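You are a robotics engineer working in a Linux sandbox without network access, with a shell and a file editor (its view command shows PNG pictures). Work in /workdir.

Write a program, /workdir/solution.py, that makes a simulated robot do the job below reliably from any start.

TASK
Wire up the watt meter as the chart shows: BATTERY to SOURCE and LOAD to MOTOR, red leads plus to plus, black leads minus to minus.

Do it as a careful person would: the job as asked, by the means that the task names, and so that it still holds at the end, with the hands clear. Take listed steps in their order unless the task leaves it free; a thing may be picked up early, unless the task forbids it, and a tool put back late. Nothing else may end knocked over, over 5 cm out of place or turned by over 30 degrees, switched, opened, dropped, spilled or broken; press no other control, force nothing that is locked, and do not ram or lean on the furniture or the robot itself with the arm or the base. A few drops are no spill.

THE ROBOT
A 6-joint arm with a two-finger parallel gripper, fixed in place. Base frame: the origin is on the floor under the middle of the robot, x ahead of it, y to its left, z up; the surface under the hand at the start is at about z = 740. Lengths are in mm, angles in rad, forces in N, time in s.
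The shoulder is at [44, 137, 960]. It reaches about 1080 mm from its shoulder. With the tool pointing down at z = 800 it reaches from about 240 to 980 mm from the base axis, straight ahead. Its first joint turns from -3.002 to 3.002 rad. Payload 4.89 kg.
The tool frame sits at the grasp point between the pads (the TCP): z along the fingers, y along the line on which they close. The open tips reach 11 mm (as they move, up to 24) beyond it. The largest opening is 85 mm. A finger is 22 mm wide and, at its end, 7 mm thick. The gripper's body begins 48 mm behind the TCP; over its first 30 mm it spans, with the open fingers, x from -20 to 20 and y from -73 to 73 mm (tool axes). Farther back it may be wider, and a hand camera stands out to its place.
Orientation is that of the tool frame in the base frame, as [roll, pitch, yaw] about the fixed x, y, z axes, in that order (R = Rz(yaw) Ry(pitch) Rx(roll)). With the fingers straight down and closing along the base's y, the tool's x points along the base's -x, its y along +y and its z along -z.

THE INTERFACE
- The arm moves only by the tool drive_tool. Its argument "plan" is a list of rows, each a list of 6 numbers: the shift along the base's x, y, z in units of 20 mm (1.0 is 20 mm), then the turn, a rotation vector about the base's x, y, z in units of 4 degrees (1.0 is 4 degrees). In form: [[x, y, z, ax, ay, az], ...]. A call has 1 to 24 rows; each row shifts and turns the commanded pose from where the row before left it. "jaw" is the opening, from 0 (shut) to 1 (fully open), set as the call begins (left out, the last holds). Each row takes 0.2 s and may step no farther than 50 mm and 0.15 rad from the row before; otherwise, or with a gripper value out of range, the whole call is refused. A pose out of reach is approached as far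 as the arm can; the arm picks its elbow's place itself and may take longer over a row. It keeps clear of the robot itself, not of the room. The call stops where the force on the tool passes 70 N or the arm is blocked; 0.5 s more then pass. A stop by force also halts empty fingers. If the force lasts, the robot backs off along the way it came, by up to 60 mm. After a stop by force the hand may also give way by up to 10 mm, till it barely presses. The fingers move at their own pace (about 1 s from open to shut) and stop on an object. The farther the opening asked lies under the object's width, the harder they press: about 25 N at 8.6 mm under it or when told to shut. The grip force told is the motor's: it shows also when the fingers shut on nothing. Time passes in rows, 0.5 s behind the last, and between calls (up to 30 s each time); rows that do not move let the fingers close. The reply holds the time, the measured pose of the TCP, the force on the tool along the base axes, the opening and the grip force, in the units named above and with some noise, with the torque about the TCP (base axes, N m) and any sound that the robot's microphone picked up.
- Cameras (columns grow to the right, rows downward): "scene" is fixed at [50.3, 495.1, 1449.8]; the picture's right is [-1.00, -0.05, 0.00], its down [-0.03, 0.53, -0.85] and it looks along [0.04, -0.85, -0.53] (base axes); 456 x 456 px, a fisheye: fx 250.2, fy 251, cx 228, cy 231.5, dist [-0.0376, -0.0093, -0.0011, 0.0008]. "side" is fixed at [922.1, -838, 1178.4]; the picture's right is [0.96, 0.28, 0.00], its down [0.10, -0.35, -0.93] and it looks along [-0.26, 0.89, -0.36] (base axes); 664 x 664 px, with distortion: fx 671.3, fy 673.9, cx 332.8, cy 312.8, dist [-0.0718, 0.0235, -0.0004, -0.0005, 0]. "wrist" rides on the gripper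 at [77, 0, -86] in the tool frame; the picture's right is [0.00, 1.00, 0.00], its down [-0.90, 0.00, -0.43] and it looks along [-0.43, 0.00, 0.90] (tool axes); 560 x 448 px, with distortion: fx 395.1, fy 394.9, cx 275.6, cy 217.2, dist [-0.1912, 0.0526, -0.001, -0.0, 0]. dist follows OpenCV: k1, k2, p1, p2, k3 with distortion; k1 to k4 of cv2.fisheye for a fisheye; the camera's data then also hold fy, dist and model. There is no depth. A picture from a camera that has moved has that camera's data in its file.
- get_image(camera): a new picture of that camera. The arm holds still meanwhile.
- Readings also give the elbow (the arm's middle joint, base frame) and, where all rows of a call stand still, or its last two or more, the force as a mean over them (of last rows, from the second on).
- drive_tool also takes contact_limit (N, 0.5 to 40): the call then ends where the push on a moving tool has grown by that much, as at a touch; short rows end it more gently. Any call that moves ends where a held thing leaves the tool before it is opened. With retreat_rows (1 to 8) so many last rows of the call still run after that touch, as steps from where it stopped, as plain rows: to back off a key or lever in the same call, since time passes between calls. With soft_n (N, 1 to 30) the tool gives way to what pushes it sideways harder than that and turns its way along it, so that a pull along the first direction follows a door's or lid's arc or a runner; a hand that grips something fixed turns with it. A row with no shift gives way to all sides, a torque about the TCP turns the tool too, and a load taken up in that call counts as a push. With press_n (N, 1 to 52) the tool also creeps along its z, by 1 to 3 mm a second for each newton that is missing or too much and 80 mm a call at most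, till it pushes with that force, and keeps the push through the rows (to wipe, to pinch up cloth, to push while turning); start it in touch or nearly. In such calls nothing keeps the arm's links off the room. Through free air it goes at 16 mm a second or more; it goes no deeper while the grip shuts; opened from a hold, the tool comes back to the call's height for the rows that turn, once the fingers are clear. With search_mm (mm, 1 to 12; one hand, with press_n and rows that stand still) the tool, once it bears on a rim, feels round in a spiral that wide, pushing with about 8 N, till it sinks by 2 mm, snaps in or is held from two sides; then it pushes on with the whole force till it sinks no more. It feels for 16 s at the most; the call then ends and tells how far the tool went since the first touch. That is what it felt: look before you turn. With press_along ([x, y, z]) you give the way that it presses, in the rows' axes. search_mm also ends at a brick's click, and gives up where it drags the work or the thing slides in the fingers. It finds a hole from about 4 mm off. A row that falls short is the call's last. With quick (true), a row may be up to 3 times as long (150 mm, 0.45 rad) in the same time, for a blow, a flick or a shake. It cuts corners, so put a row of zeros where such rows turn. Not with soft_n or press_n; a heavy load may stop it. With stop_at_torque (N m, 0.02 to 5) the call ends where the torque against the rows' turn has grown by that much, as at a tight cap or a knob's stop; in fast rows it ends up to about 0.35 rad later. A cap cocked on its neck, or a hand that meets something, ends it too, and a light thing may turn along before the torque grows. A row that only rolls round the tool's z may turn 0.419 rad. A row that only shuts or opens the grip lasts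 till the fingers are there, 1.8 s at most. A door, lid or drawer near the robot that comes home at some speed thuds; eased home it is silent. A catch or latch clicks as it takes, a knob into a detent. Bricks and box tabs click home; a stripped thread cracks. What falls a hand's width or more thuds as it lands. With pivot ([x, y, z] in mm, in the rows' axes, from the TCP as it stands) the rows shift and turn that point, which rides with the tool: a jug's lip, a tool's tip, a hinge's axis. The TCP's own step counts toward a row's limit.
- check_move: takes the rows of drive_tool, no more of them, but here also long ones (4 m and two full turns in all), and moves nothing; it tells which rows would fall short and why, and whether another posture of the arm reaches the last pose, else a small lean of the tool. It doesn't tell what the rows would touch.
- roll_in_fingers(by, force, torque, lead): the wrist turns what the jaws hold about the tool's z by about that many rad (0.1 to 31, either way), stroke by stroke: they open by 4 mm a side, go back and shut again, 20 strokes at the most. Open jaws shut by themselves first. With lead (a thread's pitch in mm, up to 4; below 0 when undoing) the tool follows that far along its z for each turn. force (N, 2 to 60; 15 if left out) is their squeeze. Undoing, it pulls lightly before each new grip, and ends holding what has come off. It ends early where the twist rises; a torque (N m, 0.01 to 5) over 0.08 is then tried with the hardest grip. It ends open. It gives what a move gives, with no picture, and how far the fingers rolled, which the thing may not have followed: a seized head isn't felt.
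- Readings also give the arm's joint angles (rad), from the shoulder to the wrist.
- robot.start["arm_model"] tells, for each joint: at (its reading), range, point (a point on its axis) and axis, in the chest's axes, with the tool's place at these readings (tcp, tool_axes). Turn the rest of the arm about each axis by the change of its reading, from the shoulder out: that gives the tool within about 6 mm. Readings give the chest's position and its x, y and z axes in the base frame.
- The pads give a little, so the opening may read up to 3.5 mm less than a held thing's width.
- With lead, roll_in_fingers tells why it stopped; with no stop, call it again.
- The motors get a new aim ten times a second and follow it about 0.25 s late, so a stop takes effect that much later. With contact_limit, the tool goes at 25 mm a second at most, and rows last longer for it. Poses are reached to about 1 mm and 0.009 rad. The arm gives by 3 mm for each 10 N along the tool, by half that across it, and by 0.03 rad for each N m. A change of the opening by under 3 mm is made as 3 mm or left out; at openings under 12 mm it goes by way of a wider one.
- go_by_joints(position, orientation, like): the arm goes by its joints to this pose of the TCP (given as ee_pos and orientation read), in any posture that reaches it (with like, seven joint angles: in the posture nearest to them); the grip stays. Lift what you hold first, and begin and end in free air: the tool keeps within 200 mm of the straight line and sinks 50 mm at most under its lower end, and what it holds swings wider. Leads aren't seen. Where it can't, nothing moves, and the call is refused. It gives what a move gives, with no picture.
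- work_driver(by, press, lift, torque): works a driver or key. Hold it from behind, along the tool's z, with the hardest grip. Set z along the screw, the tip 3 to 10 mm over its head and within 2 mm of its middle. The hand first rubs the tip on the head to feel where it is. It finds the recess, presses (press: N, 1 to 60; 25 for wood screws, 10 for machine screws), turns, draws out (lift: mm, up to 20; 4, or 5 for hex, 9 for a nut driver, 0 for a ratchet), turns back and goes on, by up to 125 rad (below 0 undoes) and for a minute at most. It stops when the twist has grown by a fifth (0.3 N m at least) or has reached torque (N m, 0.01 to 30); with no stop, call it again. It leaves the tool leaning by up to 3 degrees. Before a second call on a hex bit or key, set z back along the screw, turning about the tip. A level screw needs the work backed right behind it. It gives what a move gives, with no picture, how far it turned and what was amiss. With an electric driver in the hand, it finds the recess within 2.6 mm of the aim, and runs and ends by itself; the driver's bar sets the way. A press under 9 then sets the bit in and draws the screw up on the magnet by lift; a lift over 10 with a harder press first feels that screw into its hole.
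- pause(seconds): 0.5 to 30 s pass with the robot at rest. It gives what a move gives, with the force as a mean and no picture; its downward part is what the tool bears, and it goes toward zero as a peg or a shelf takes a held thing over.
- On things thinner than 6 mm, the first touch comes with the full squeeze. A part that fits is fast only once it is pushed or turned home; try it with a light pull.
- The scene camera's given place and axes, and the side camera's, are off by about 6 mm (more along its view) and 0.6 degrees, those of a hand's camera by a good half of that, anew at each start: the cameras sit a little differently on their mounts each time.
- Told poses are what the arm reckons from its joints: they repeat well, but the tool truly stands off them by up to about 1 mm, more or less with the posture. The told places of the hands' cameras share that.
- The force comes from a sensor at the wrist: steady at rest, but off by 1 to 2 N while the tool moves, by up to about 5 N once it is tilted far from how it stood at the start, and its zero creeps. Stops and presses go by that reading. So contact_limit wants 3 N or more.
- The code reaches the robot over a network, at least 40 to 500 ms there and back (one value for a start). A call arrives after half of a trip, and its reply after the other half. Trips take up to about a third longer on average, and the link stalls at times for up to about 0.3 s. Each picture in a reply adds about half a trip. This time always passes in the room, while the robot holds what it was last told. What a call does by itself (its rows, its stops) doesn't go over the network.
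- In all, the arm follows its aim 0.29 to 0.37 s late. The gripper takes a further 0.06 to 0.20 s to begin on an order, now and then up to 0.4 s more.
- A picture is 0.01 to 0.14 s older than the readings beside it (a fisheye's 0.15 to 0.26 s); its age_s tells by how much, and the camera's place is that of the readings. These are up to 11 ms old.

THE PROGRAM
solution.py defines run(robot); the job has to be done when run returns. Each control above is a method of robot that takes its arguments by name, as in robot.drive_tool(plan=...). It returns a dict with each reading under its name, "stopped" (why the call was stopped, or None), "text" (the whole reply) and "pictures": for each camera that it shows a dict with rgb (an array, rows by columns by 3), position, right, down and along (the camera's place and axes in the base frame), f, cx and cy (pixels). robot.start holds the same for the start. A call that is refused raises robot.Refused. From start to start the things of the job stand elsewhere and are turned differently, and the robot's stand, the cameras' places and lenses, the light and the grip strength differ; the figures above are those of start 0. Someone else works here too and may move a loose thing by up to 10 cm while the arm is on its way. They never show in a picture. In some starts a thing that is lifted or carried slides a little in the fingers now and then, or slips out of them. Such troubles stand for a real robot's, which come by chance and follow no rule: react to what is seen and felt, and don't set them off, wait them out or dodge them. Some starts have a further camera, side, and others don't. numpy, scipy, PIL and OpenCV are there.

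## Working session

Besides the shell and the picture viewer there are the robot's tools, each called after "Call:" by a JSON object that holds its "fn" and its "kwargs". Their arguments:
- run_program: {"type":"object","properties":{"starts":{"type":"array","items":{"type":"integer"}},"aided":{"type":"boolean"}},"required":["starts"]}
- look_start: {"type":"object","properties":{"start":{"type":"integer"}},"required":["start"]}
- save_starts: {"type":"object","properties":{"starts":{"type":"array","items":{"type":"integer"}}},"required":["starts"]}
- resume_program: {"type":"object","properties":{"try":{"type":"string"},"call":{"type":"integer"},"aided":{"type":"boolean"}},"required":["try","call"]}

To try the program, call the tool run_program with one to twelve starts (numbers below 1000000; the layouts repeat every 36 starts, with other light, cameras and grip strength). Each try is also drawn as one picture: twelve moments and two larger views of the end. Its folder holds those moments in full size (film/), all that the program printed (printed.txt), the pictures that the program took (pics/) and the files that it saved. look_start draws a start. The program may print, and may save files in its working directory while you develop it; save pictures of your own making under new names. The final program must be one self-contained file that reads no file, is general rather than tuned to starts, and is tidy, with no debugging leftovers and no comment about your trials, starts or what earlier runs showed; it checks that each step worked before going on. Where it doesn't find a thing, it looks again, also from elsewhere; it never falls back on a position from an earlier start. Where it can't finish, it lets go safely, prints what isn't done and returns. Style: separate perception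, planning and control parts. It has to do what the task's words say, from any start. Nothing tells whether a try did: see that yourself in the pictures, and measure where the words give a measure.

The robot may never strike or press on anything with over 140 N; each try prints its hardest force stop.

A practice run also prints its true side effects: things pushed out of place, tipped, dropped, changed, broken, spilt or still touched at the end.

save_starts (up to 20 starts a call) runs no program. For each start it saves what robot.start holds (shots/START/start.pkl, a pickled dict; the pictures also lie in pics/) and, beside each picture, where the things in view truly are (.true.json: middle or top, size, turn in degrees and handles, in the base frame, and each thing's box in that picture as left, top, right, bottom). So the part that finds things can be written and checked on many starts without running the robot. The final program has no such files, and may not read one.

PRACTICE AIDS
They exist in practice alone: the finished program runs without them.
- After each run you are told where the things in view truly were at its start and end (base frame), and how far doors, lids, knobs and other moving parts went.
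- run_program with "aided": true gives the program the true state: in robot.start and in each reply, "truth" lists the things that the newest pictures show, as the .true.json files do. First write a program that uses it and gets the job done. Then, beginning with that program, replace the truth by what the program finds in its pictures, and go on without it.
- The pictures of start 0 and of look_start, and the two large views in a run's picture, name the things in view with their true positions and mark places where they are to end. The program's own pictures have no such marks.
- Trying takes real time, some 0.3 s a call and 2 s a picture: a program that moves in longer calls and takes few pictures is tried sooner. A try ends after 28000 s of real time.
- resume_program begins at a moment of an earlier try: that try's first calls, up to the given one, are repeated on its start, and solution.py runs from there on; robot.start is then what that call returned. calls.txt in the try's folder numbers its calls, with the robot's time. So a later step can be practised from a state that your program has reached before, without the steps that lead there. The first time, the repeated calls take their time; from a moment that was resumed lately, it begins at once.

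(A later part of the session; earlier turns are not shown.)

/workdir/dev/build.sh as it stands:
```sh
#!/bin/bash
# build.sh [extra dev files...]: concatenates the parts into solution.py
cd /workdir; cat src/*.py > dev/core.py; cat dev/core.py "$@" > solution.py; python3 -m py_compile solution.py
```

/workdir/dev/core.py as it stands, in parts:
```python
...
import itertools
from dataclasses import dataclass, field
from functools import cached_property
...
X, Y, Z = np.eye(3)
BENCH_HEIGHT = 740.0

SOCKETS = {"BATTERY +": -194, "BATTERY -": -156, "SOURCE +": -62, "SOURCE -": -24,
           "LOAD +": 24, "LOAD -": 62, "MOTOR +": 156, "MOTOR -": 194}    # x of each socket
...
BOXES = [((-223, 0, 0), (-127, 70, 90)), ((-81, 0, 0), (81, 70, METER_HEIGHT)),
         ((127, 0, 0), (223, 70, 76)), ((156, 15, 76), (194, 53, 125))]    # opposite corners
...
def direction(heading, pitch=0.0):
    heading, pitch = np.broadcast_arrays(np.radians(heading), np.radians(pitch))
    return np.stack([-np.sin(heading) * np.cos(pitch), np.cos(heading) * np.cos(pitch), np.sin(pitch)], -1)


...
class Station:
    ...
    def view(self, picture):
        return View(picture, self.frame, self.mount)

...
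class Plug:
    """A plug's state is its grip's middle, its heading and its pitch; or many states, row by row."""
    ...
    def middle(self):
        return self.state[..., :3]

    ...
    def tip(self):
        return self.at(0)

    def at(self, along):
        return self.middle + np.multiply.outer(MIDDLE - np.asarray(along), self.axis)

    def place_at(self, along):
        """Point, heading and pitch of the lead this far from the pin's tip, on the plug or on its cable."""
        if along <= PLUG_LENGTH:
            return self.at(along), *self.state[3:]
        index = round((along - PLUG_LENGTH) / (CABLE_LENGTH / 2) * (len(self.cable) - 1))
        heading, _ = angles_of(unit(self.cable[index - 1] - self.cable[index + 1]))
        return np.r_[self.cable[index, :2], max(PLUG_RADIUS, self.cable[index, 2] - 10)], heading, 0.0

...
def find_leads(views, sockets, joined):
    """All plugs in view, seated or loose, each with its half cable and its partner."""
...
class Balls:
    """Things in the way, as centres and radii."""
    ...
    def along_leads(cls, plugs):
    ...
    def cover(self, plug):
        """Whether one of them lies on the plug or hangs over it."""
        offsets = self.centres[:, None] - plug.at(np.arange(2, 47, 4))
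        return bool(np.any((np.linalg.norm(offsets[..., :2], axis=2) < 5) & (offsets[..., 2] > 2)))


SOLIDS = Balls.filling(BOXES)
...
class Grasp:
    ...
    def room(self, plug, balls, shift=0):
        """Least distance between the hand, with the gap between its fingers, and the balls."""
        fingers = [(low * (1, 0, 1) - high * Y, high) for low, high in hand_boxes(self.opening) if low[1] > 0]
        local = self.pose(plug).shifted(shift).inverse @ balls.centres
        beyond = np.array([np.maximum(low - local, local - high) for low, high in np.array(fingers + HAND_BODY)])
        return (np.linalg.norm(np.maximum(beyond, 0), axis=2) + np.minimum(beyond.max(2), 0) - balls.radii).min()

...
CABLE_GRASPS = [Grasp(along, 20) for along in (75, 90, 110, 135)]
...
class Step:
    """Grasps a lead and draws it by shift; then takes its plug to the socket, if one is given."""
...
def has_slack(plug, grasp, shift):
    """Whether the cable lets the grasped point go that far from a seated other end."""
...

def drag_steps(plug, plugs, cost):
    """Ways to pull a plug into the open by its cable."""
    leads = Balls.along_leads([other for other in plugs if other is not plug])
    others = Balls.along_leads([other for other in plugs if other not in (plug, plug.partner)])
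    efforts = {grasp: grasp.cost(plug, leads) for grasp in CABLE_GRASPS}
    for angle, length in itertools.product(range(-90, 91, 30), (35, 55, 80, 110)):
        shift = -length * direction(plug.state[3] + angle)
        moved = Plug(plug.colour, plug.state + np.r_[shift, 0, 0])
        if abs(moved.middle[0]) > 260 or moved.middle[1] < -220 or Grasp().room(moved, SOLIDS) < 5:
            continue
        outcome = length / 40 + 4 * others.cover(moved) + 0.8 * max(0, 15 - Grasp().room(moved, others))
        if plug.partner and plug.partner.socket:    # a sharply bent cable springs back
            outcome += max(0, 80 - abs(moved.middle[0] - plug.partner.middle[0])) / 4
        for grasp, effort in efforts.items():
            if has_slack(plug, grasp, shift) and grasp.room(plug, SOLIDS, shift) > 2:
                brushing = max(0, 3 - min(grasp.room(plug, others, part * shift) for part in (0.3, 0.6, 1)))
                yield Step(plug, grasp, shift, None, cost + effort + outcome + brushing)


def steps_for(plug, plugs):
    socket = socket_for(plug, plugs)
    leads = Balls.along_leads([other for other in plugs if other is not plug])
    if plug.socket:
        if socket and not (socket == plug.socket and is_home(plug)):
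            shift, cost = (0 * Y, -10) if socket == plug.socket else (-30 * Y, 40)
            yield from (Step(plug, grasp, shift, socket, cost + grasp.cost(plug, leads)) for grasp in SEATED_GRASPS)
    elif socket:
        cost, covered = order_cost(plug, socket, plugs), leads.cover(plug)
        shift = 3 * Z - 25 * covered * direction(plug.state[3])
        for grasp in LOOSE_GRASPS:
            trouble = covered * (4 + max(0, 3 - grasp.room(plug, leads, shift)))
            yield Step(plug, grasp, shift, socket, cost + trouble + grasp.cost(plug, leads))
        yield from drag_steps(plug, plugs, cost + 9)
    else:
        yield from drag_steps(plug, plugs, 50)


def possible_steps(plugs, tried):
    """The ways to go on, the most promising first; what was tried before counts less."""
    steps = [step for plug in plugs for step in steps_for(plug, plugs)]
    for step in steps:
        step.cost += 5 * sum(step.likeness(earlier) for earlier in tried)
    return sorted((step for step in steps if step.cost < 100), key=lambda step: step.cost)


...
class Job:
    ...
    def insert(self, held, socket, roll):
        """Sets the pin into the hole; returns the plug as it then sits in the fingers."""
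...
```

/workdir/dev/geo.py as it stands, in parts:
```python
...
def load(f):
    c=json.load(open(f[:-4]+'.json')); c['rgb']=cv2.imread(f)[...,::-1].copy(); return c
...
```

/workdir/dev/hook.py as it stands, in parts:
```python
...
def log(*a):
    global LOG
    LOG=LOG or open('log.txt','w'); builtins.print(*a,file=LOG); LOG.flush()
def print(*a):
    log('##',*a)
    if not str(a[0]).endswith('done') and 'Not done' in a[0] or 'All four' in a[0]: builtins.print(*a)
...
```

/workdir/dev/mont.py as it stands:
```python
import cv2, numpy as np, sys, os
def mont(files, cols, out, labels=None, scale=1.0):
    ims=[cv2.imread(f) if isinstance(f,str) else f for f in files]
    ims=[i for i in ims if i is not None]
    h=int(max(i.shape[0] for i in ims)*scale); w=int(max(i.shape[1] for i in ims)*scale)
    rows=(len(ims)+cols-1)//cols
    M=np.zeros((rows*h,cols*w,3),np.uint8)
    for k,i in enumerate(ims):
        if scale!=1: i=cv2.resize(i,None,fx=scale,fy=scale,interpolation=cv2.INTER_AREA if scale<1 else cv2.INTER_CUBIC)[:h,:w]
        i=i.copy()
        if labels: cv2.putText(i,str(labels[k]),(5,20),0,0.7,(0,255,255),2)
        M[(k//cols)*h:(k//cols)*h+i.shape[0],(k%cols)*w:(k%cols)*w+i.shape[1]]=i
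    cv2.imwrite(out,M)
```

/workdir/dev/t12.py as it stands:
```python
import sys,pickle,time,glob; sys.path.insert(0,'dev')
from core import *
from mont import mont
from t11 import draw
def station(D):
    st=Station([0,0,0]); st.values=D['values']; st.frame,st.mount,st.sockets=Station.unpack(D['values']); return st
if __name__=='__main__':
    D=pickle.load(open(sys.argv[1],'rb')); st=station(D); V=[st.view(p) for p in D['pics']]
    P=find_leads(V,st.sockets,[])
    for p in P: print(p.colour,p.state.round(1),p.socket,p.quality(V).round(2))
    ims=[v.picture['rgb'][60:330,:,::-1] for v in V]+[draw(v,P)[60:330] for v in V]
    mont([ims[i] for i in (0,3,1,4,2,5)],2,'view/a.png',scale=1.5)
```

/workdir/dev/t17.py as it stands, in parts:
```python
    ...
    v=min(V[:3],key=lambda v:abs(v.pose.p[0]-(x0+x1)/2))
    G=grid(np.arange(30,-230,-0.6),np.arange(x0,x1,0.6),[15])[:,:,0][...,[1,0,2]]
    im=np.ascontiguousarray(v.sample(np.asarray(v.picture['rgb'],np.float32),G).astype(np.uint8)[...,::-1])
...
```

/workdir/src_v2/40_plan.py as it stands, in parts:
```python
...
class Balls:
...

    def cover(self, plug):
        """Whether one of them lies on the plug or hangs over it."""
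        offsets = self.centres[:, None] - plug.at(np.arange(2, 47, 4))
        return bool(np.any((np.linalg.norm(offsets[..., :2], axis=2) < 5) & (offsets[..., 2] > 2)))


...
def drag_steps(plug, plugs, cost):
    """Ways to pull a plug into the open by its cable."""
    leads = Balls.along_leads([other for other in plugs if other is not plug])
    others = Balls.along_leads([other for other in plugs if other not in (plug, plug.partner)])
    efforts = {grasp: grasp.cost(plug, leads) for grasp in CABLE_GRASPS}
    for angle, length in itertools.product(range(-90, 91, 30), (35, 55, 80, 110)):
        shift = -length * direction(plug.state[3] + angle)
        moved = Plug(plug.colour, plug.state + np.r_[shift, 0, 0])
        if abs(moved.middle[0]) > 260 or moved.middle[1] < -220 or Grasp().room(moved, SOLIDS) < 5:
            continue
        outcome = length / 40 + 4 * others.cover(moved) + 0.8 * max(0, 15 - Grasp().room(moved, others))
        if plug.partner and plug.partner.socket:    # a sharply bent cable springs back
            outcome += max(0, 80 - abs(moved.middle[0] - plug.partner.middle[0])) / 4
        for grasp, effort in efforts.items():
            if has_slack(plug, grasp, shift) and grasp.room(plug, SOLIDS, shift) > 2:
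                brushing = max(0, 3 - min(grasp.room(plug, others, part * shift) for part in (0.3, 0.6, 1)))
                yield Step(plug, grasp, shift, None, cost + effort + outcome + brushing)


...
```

```bash
cd /workdir; python3 dev/ev.py 018 | cut -c1-240
```

```text
018_start62 PAIRS OK depth 17.0..17.3 | steps 8 minroom 0.5 covered 0 | grip 31 presnap [15, 12, 12, 15, 13, 13, 13, 14] maxF 23.1 wig 0 drags 0 looks 8 | short 0
018_start63 PAIRS OK depth 17.7..18.4 | steps 9 minroom 4.5 covered 2 | grip 37 presnap [14, 13, 14, 13, 14, 13, 13, 19] maxF 22.9 wig 6 drags 1 looks 10 | short 0
018_start67 PAIRS OK depth 16.3..16.7 | steps 10 minroom 5.3 covered 1 | grip 40 presnap [14, 15, 17, 13, 15, 14, 13, 15] maxF 20.6 wig 3 drags 2 looks 9 | short 0
018_start68 PAIRS OK depth 17.5..18.4 | steps 8 minroom 2.2 covered 0 | grip 29 presnap [10, 13, 12, 14, 12, 14, 15, 15] maxF 22.2 wig 3 drags 0 looks 8 | short 0
018_start70 PAIRS OK depth 18.6..18.8 | steps 13 minroom 2.0 covered 1 | grip 36 presnap [13, 13, 15, 15, 14, 14, 13, 14] maxF 22.7 wig 0 drags 5 looks 8 | short 0
018_start71 PAIRS OK depth 18.4..19.2 | steps 9 minroom 4.5 covered 1 | grip 33 presnap [14, 14, 16, 14, 20, 16, 14, 13] maxF 22.1 wig 3 drags 1 looks 8 | short 0
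018_start77 PAIRS OK depth 18.7..18.8 | steps 9 minroom 3.0 covered 1 | grip 30 presnap [14, 15, 15, 15, 14, 15, 13, 14] maxF 22.3 wig 0 drags 1 looks 8 | short 0
018_start83 PAIRS OK depth 18.3..19.0 | steps 9 minroom 2.9 covered 1 | grip 36 presnap [13, 12, 13, 12, 11, 13, 11, 12] maxF 22.7 wig 0 drags 1 looks 8 | short 0
018_start90 PAIRS OK depth 17.8..18.6 | steps 9 minroom 9.3 covered 0 | grip 25 presnap [14, 14, 15, 12, 14, 15, 15, 13] maxF 22.8 wig 0 drags 1 looks 8 | short 0
018_start96 PAIRS OK depth 19.2..20.1 | steps 8 minroom 3.2 covered 0 | grip 30 presnap [13, 13, 11, 14, 15, 14, 13, 13] maxF 22.7 wig 0 drags 0 looks 8 | short 0
018_start105 PAIRS OK depth 18.1..18.9 | steps 9 minroom 1.8 covered 1 | grip 28 presnap [14, 8, 13, 14, 15, 16, 14, 15] maxF 23.1 wig 0 drags 1 looks 8 | short 0
018_start130 PAIRS OK depth 19.1..19.4 | steps 8 minroom 13.9 covered 0 | grip 32 presnap [12, 15, 16, 14, 14, 13, 16, 16] maxF 22.6 wig 0 drags 0 looks 8 | short 0
```

```bash
cd /workdir; grep -E '^(STEP)' runs/018_start70/log.txt | cut -c1-200;  grep -E '^(STEP)' runs/018_start67/log.txt | grep -A1 DRAG | cut -c1-200; python3 dev/t17.py -100 270 runs/018_start70/s0[5-9].pkl runs/018_start70/s10.pkl > /dev/null
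```

```text
STEP b[135.7 -55.4   5.2 -12.    0. ] -> LOAD - (33, 24, 0, 0.0) cost 1.7 room 34.4 covered False call 21
STEP b[181.  -75.3   6.8 -44.6  -2.5] -> MOTOR - (33, 24, 0, 0.0) cost -8.0 room 58.2 covered False call 52
STEP b[-70.6 -67.9   5.8  -2.1  -1.2] -> BATTERY - (33, 24, 0, 0.0) cost 3.7 room 33.5 covered False call 84
STEP b[-35.2 -84.    6.  -48.9  -1.2] -> SOURCE - (33, 24, 0, 0.0) cost -8.0 room 26.7 covered False call 115
STEP r[  68.4 -124.5    5.8   17.5   -1.2] -> MOTOR + (33, 24, 0, 0.0) cost 4.4 room 2.7 covered False call 147
STEP r[  22.2 -135.     6.8   79.1   -1.2] -> LOAD + (33, 24, 0, 0.0) cost -8.0 room 27.5 covered False call 179
STEP r[-137.9  -96.7    5.5   24.9   -2.5] -> DRAG [-49.9 -23.1  -0. ] (90, 20, 0.0, 0.0) cost 18.5 room 13.3 covered True call 211
STEP r[-179.3 -117.     6.5   20.    -0.6] -> DRAG [-32.9 -12.   -0. ] (75, 20, 0.0, 0.0) cost 17.4 room 14.5 covered False call 226
STEP r[-206.4 -127.1    5.2   20.    -3.1] -> DRAG [-32.9 -12.   -0. ] (75, 20, 0.0, 0.0) cost 17.7 room 12.7 covered False call 241
STEP r[-230.9 -136.2    6.2   15.8   -2.5] -> DRAG [-24.4 -25.1  -0. ] (75, 20, 0.0, 0.0) cost 17.8 room 13.6 covered False call 256
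STEP r[-246.3 -158.8    5.5   10.8   -2.5] -> DRAG [-11.5 -33.   -0. ] (75, 20, 0.0, 0.0) cost 18.2 room 13.8 covered False call 271
STEP r[-252.5 -190.1    6.5    9.5   -1.2] -> SOURCE + (37, 24, 3, 0.0) cost 10.3 room 2.0 covered False call 286
STEP r[-202.5 -156.1    6.8   92.    -1.2] -> BATTERY + (33, 24, 0, 0.0) cost -8.0 room 40.9 covered False call 317
STEP r[ 67.  -99.    6.2  10.8  -1.9] -> DRAG [-34.4  -6.5  -0. ] (75, 20, 0.0, 0.0) cost 16.8 room 15.0 covered False call 153
STEP r[  33.9 -105.3    6.    11.4   -1.2] -> MOTOR + (33, 24, 3, 0.0) cost 3.9 room 5.3 covered False call 168
--
STEP r[-157.   -61.9    7.2   14.5   -3.8] -> DRAG [-53.2 -13.8  -0. ] (110, 20, 0.0, 0.0) cost 18.8 room 8.0 covered True call 230
STEP r[-183.1  -74.5    6.8   -1.5   -1.9] -> SOURCE + (33, 24, 0, 0.0) cost 1.9 room 7.9 covered False call 245
```

View /workdir/view/a.png

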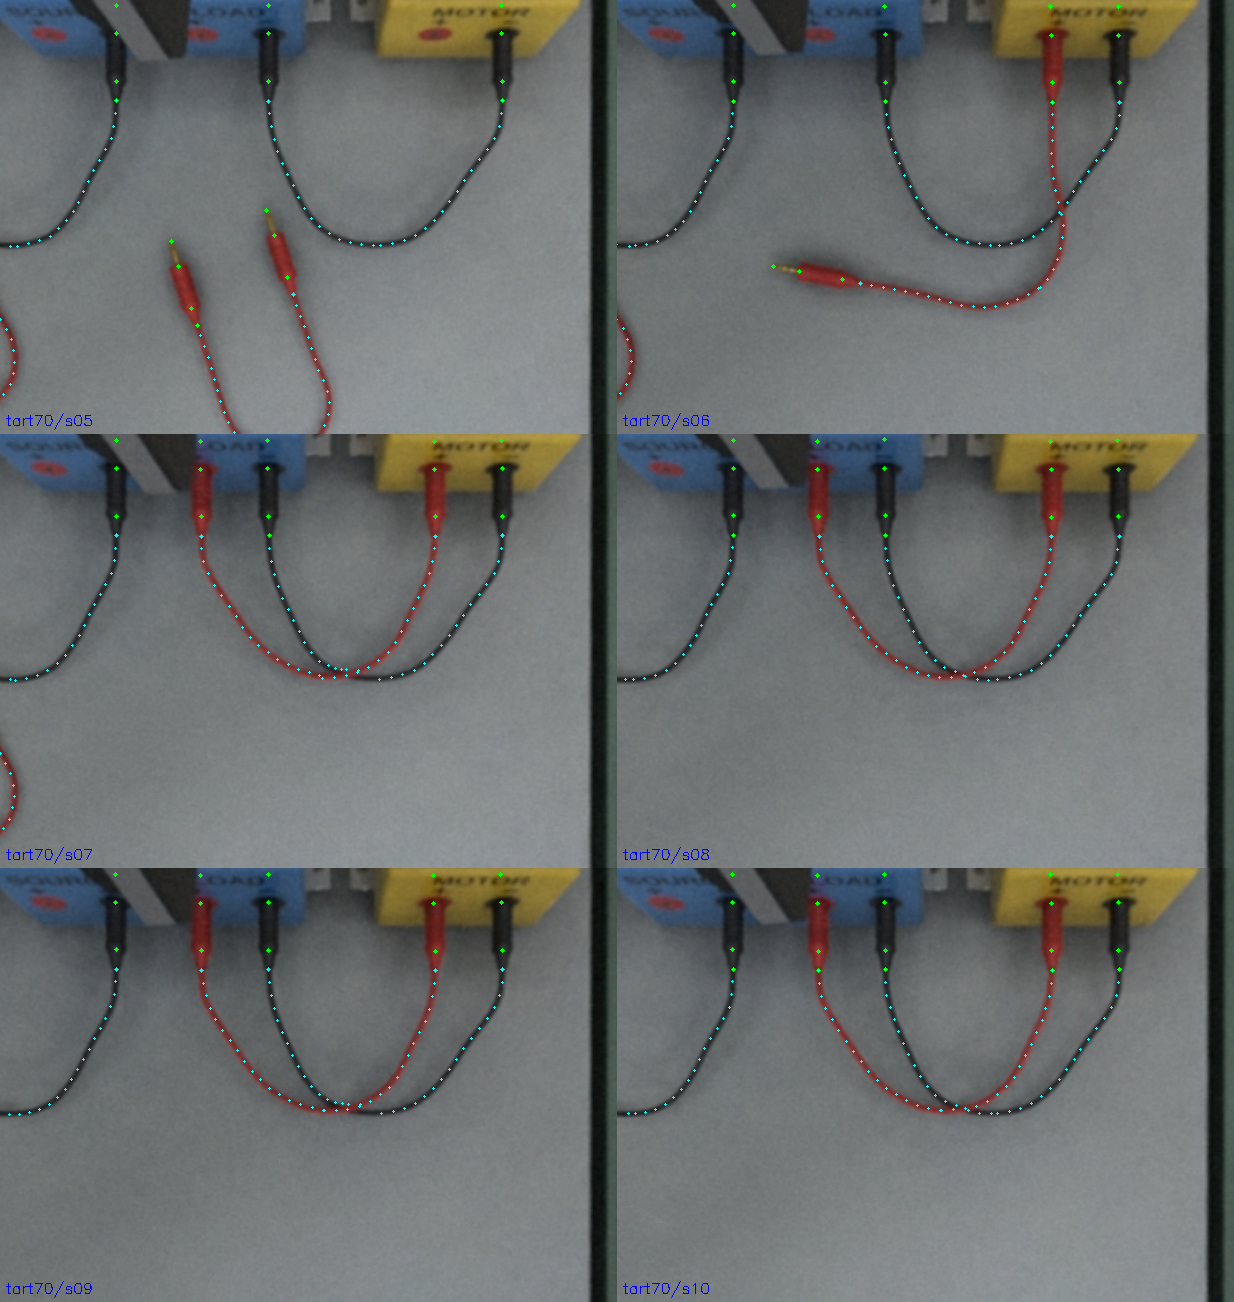

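```bash
cd /workdir; sed -i 's/np.arange(30,-230,-0.6)/np.arange(30,-290,-0.6)/' dev/t17.py; python3 dev/t17.py -340 -10 runs/018_start70/s0[7-9].pkl runs/018_start70/s1[0-2].pkl > /dev/null; cat dev/t16.py
```

```text
import sys,pickle,time,glob; sys.path.insert(0,'dev')
from core import *
from t12 import station
np.set_printoptions(suppress=True,precision=1,linewidth=200)
for f in sys.argv[1:]:
    D=pickle.load(open(f,'rb')); st=station(D); V=[st.view(p) for p in D['pics']]
    t=time.time(); P=find_leads(V,st.sockets,[]); t1=time.time(); S=possible_steps(P,[]); t2=time.time()
    print(f[5:],len(P),'paired',sum(p.partner is not None for p in P),'t %.1f %.1f'%(t1-t,t2-t1),'minq %.2f'%min(p.quality(V)[0] for p in P),'minstroke %.2f'%min(stroke_at(V,p.colour,p.cable).mean() for p in P),*[(s.plug.colour[0],s.plug.state[[0,1,3]],s.socket or s.shift,s.grasp.along,round(float(s.cost),1)) for s in S[:1]])
```

View /workdir/view/a.png

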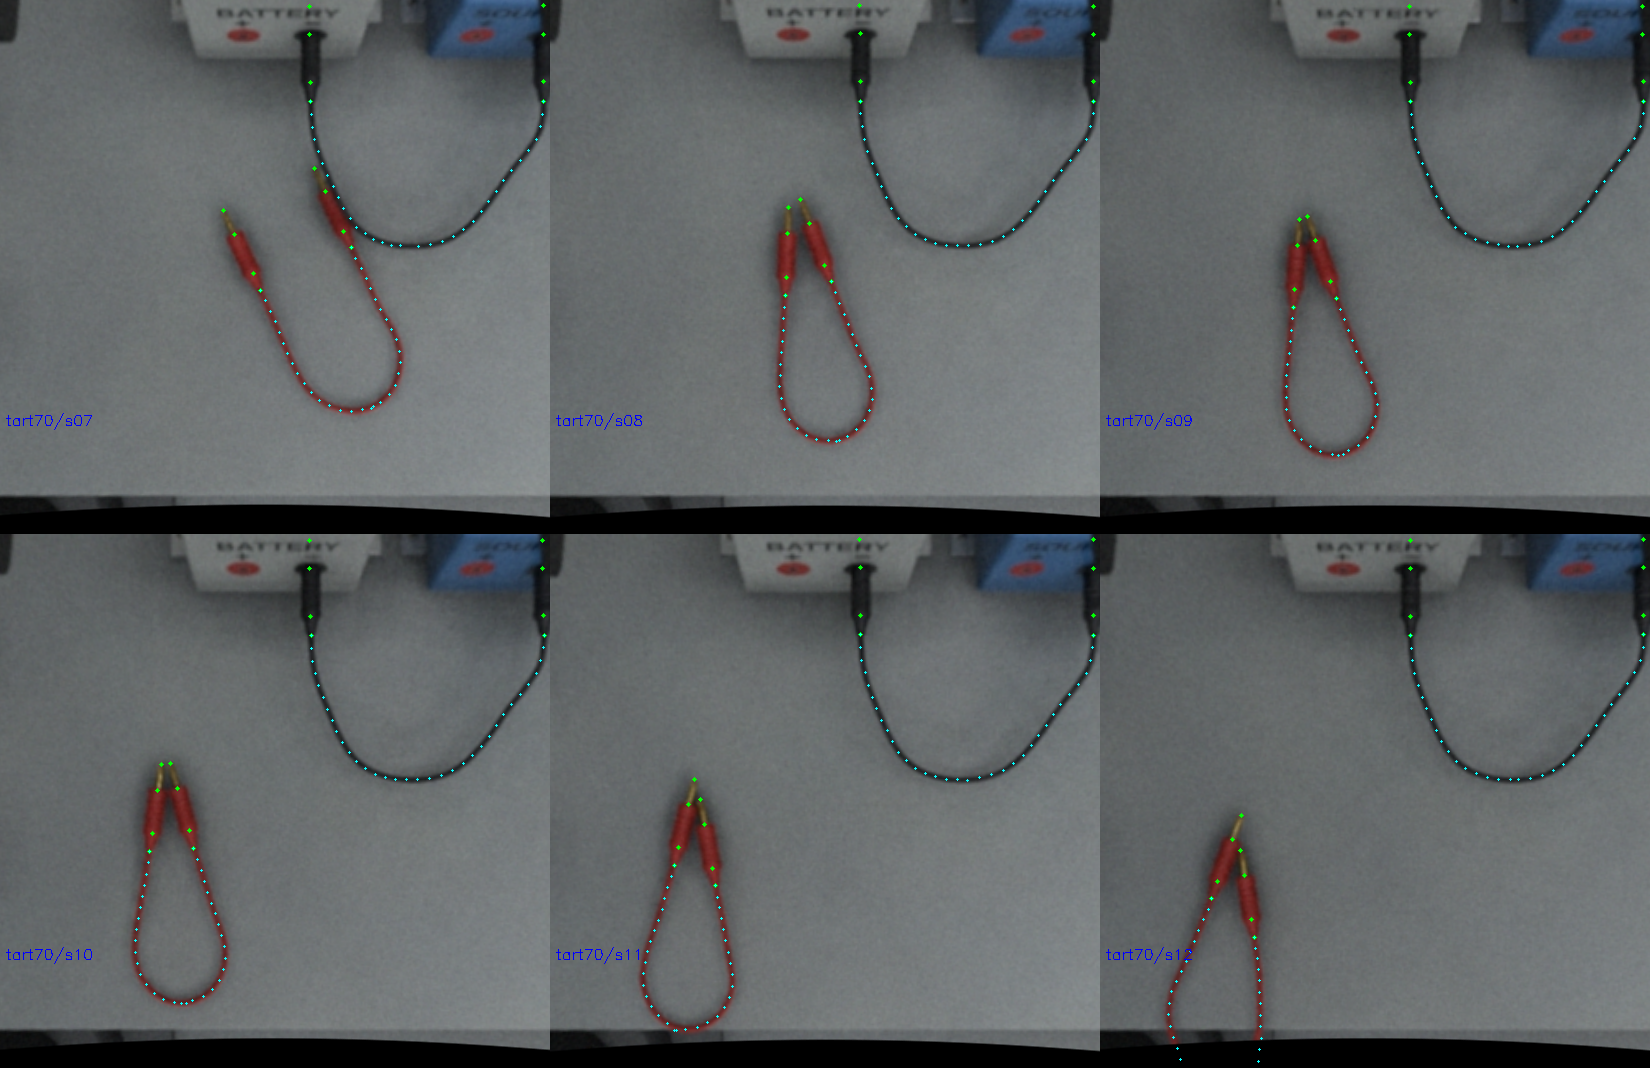

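```bash
cd /workdir; python3 - <<'E'
def sub(f,a,b):
    s=open(f).read(); assert s.count(a)==1,(f,a,s.count(a)); open(f,'w').write(s.replace(a,b))
f='src/40_plan.py'
s=open(f).read(); a=s.index("def drag_steps"); b=s.index("def steps_for")
s=s[:a]+'''def landing_cost(plug, shift, neighbours, leads):
    """How poorly a plug would lie after being dragged by shift."""
    moved = Plug(plug.colour, plug.state + np.r_[shift, 0, 0])
    if abs(moved.middle[0]) > 250 or moved.middle[1] < BENCH_FRONT + 70 or Grasp().room(moved, SOLIDS) < 5:
        return np.inf
    way = plug.middle + np.outer(np.linspace(0.2, 1, 5), shift)
    bumps = sum(np.linalg.norm(way - other.middle, axis=1).min() < 15 for other in neighbours)
    overhang = max(0, BENCH_FRONT + 15 - plug.cable[:, 1].min() - shift[1])
    cost = 6 * bumps + overhang / 10 + 4 * leads.cover(moved) + 0.8 * max(0, 15 - Grasp().room(moved, leads))
    if plug.partner and plug.partner.socket:    # a sharply bent cable springs back
        cost += max(0, 80 - abs(moved.middle[0] - plug.partner.middle[0])) / 4
    return cost


def drag_steps(plug, plugs, cost):
    """Ways to pull a plug into the open by its cable; most of that cable comes along and is no obstacle."""
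    neighbours = [other for other in plugs if other is not plug]
    leads = Balls.along_leads(neighbours)
    staying = Balls.along_leads([replace(other, cable=other.cable[:4]) if other is plug.partner else other
                                 for other in neighbours])
    efforts = {grasp: grasp.cost(plug, leads) for grasp in CABLE_GRASPS}
    for angle, length in itertools.product(range(-120, 121, 30), (35, 55, 80, 110)):
        shift = -length * direction(plug.state[3] + angle)
        outcome = length / 40 + 2 * (abs(angle) > 90) + landing_cost(plug, shift, neighbours, staying)
        for grasp, effort in efforts.items():
            if outcome < np.inf and has_slack(plug, grasp, shift) and grasp.room(plug, SOLIDS, shift) > 2:
                brushing = max(0, 3 - min(grasp.room(plug, staying, part * shift) for part in (0.3, 0.6, 1)))
                yield Step(plug, grasp, shift, None, cost + effort + outcome + brushing)


'''+s[b:]
open(f,'w').write(s)
sub('src/00_head.py',"import dataclass, field","import dataclass, field, replace")
sub('src/00_head.py',"BENCH_HEIGHT = 740.0\n","BENCH_HEIGHT = 740.0\nBENCH_FRONT = -270.0      # y of the bench's near edge\n")
E
dev/build.sh dev/hook.py; awk 'length>120{print FILENAME": "FNR}' src/*.py
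cat > dev/t26.py <<'E'
import sys,pickle,glob,re; sys.path.insert(0,'dev')
from core import *
from t12 import station
from mont import mont
np.set_printoptions(suppress=True,precision=1,linewidth=200)
# surveys that led to a drag: draw the step that the present planner picks
fs=[]
for d in sorted(glob.glob(sys.argv[1])):
    n=0
    for l in open(d+'/log.txt'):
        if l.startswith('SURVEY'): n=int(l.split()[1])
        if l.startswith('STEP') and 'DRAG' in l: fs.append(d+'/s%02d.pkl'%n)
ims=[]; k=1.0
for f in fs[int(sys.argv[2]):int(sys.argv[2])+15]:
    D=pickle.load(open(f,'rb')); st=station(D); V=[st.view(p) for p in D['pics']]; P=find_leads(V,st.sockets,[]); s=possible_steps(P,[])[0]
    im=np.full((300,560,3),200,np.uint8); px=lambda q:tuple(np.round([q[0]+280,20-q[1]]).astype(int))
    for b in BOXES[:3]: cv2.rectangle(im,px(b[0]),px(b[1]),(120,120,120),-1)
    for p in sorted(P,key=lambda p:p.socket is not None):
        c=(0,0,220) if p.colour=='red' else (0,0,0)
        cv2.polylines(im,[np.array([px(q) for q in p.cable])],False,c,3); cv2.line(im,px(p.at(20)),px(p.at(44)),c,11); cv2.line(im,px(p.at(0)),px(p.at(14)),(0,160,200),3)
    g=s.plug.place_at(s.grasp.along)[0]; cv2.arrowedLine(im,px(g),px(g+s.shift+[1e-3,0,0]),(0,160,0),2); cv2.circle(im,px(g),7,(255,0,0),2)
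    cv2.putText(im,f[5:-4]+' %s %.1f'%(s.socket,s.cost),(5,292),0,0.5,(255,0,0),1); ims.append(im)
print(len(fs)); mont(ims,3,'view/a.png')
E
python3 dev/t26.py 'runs/018_*' 0
```

```text
13
```

View /workdir/view/a.png

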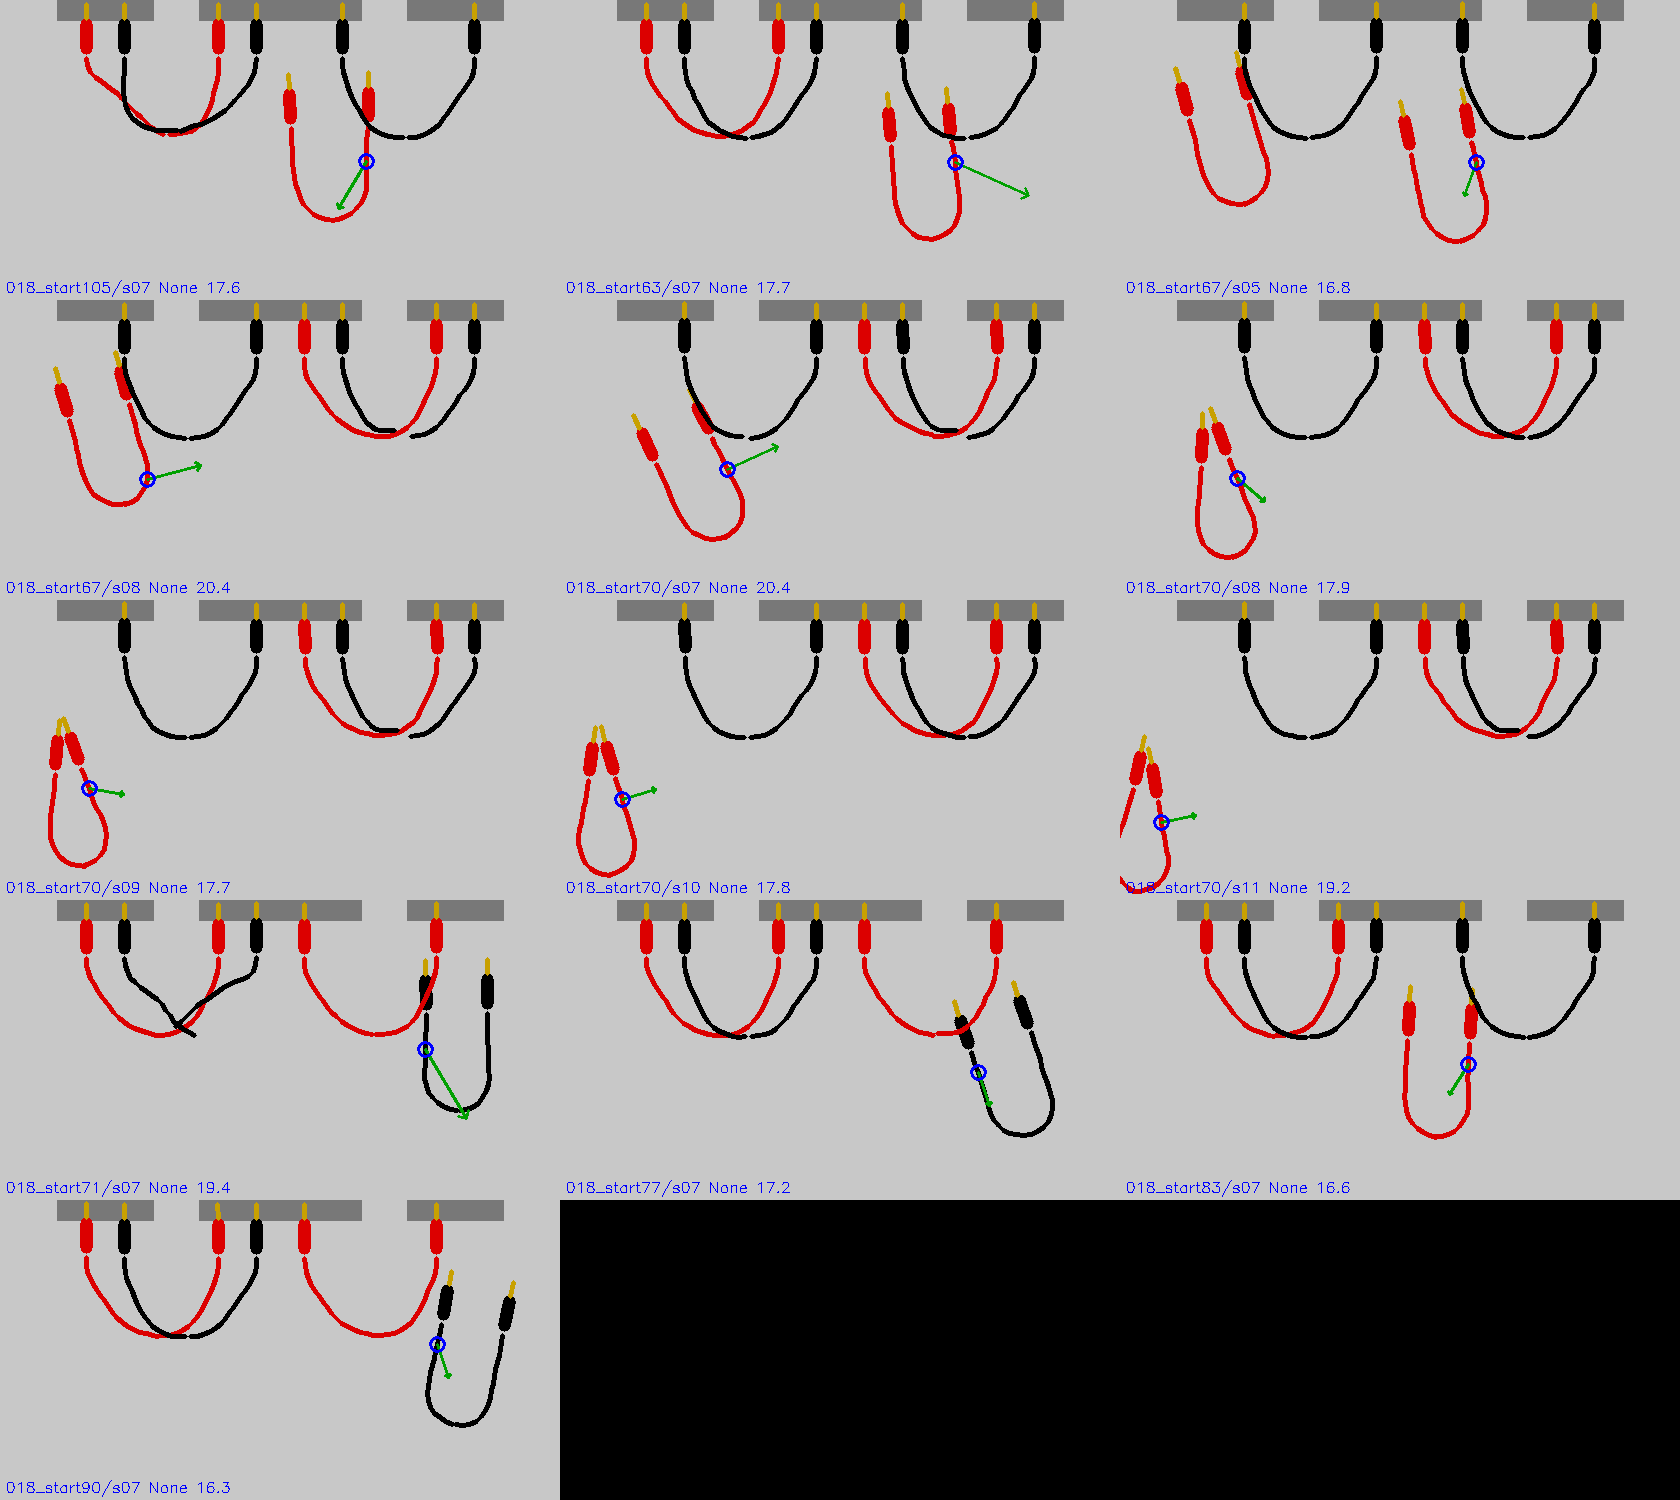

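```bash
cd /workdir; python3 - <<'E'
def sub(f,a,b):
    s=open(f).read(); assert s.count(a)==1,(f,a,s.count(a)); open(f,'w').write(s.replace(a,b))
f='src/40_plan.py'
sub(f,'''    def cover(self, plug):
        """Whether one of them lies on the plug or hangs over it."""
        offsets = self.centres[:, None] - plug.at(np.arange(2, 47, 4))
''','''    def cover(self, plug, length=47):
        """Whether one of them lies on or hangs over the plug's axis, up to this far from its tip."""
        offsets = self.centres[:, None] - plug.at(np.arange(2, length, 4))
''')
sub(f,"BENCH_FRONT + 15 - plug.cable[:, 1].min() - shift[1])","BENCH_FRONT + 15 - plug.cable[:, 1].min() - shift[1] / 2)")
sub(f,"    cost = 6 * bumps + overhang / 10 + 4 * leads.cover(moved) + 0.8 * max(0, 15 - Grasp().room(moved, leads))\n",
"    cost = 6 * bumps + overhang / 10 + 4 * leads.cover(moved, 100) + 0.6 * max(0, 15 - Grasp().room(moved, leads))\n")
sub(f,"range(-120, 121, 30)","range(-90, 91, 30)")
sub(f,"length / 40 + 2 * (abs(angle) > 90) + landing_cost","length / 40 + (angle / 70) ** 2 + landing_cost")
E
dev/build.sh dev/hook.py; awk 'length>120{print FILENAME": "FNR}' src/*.py; python3 dev/t26.py 'runs/018_*' 0
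```

```text
13
```

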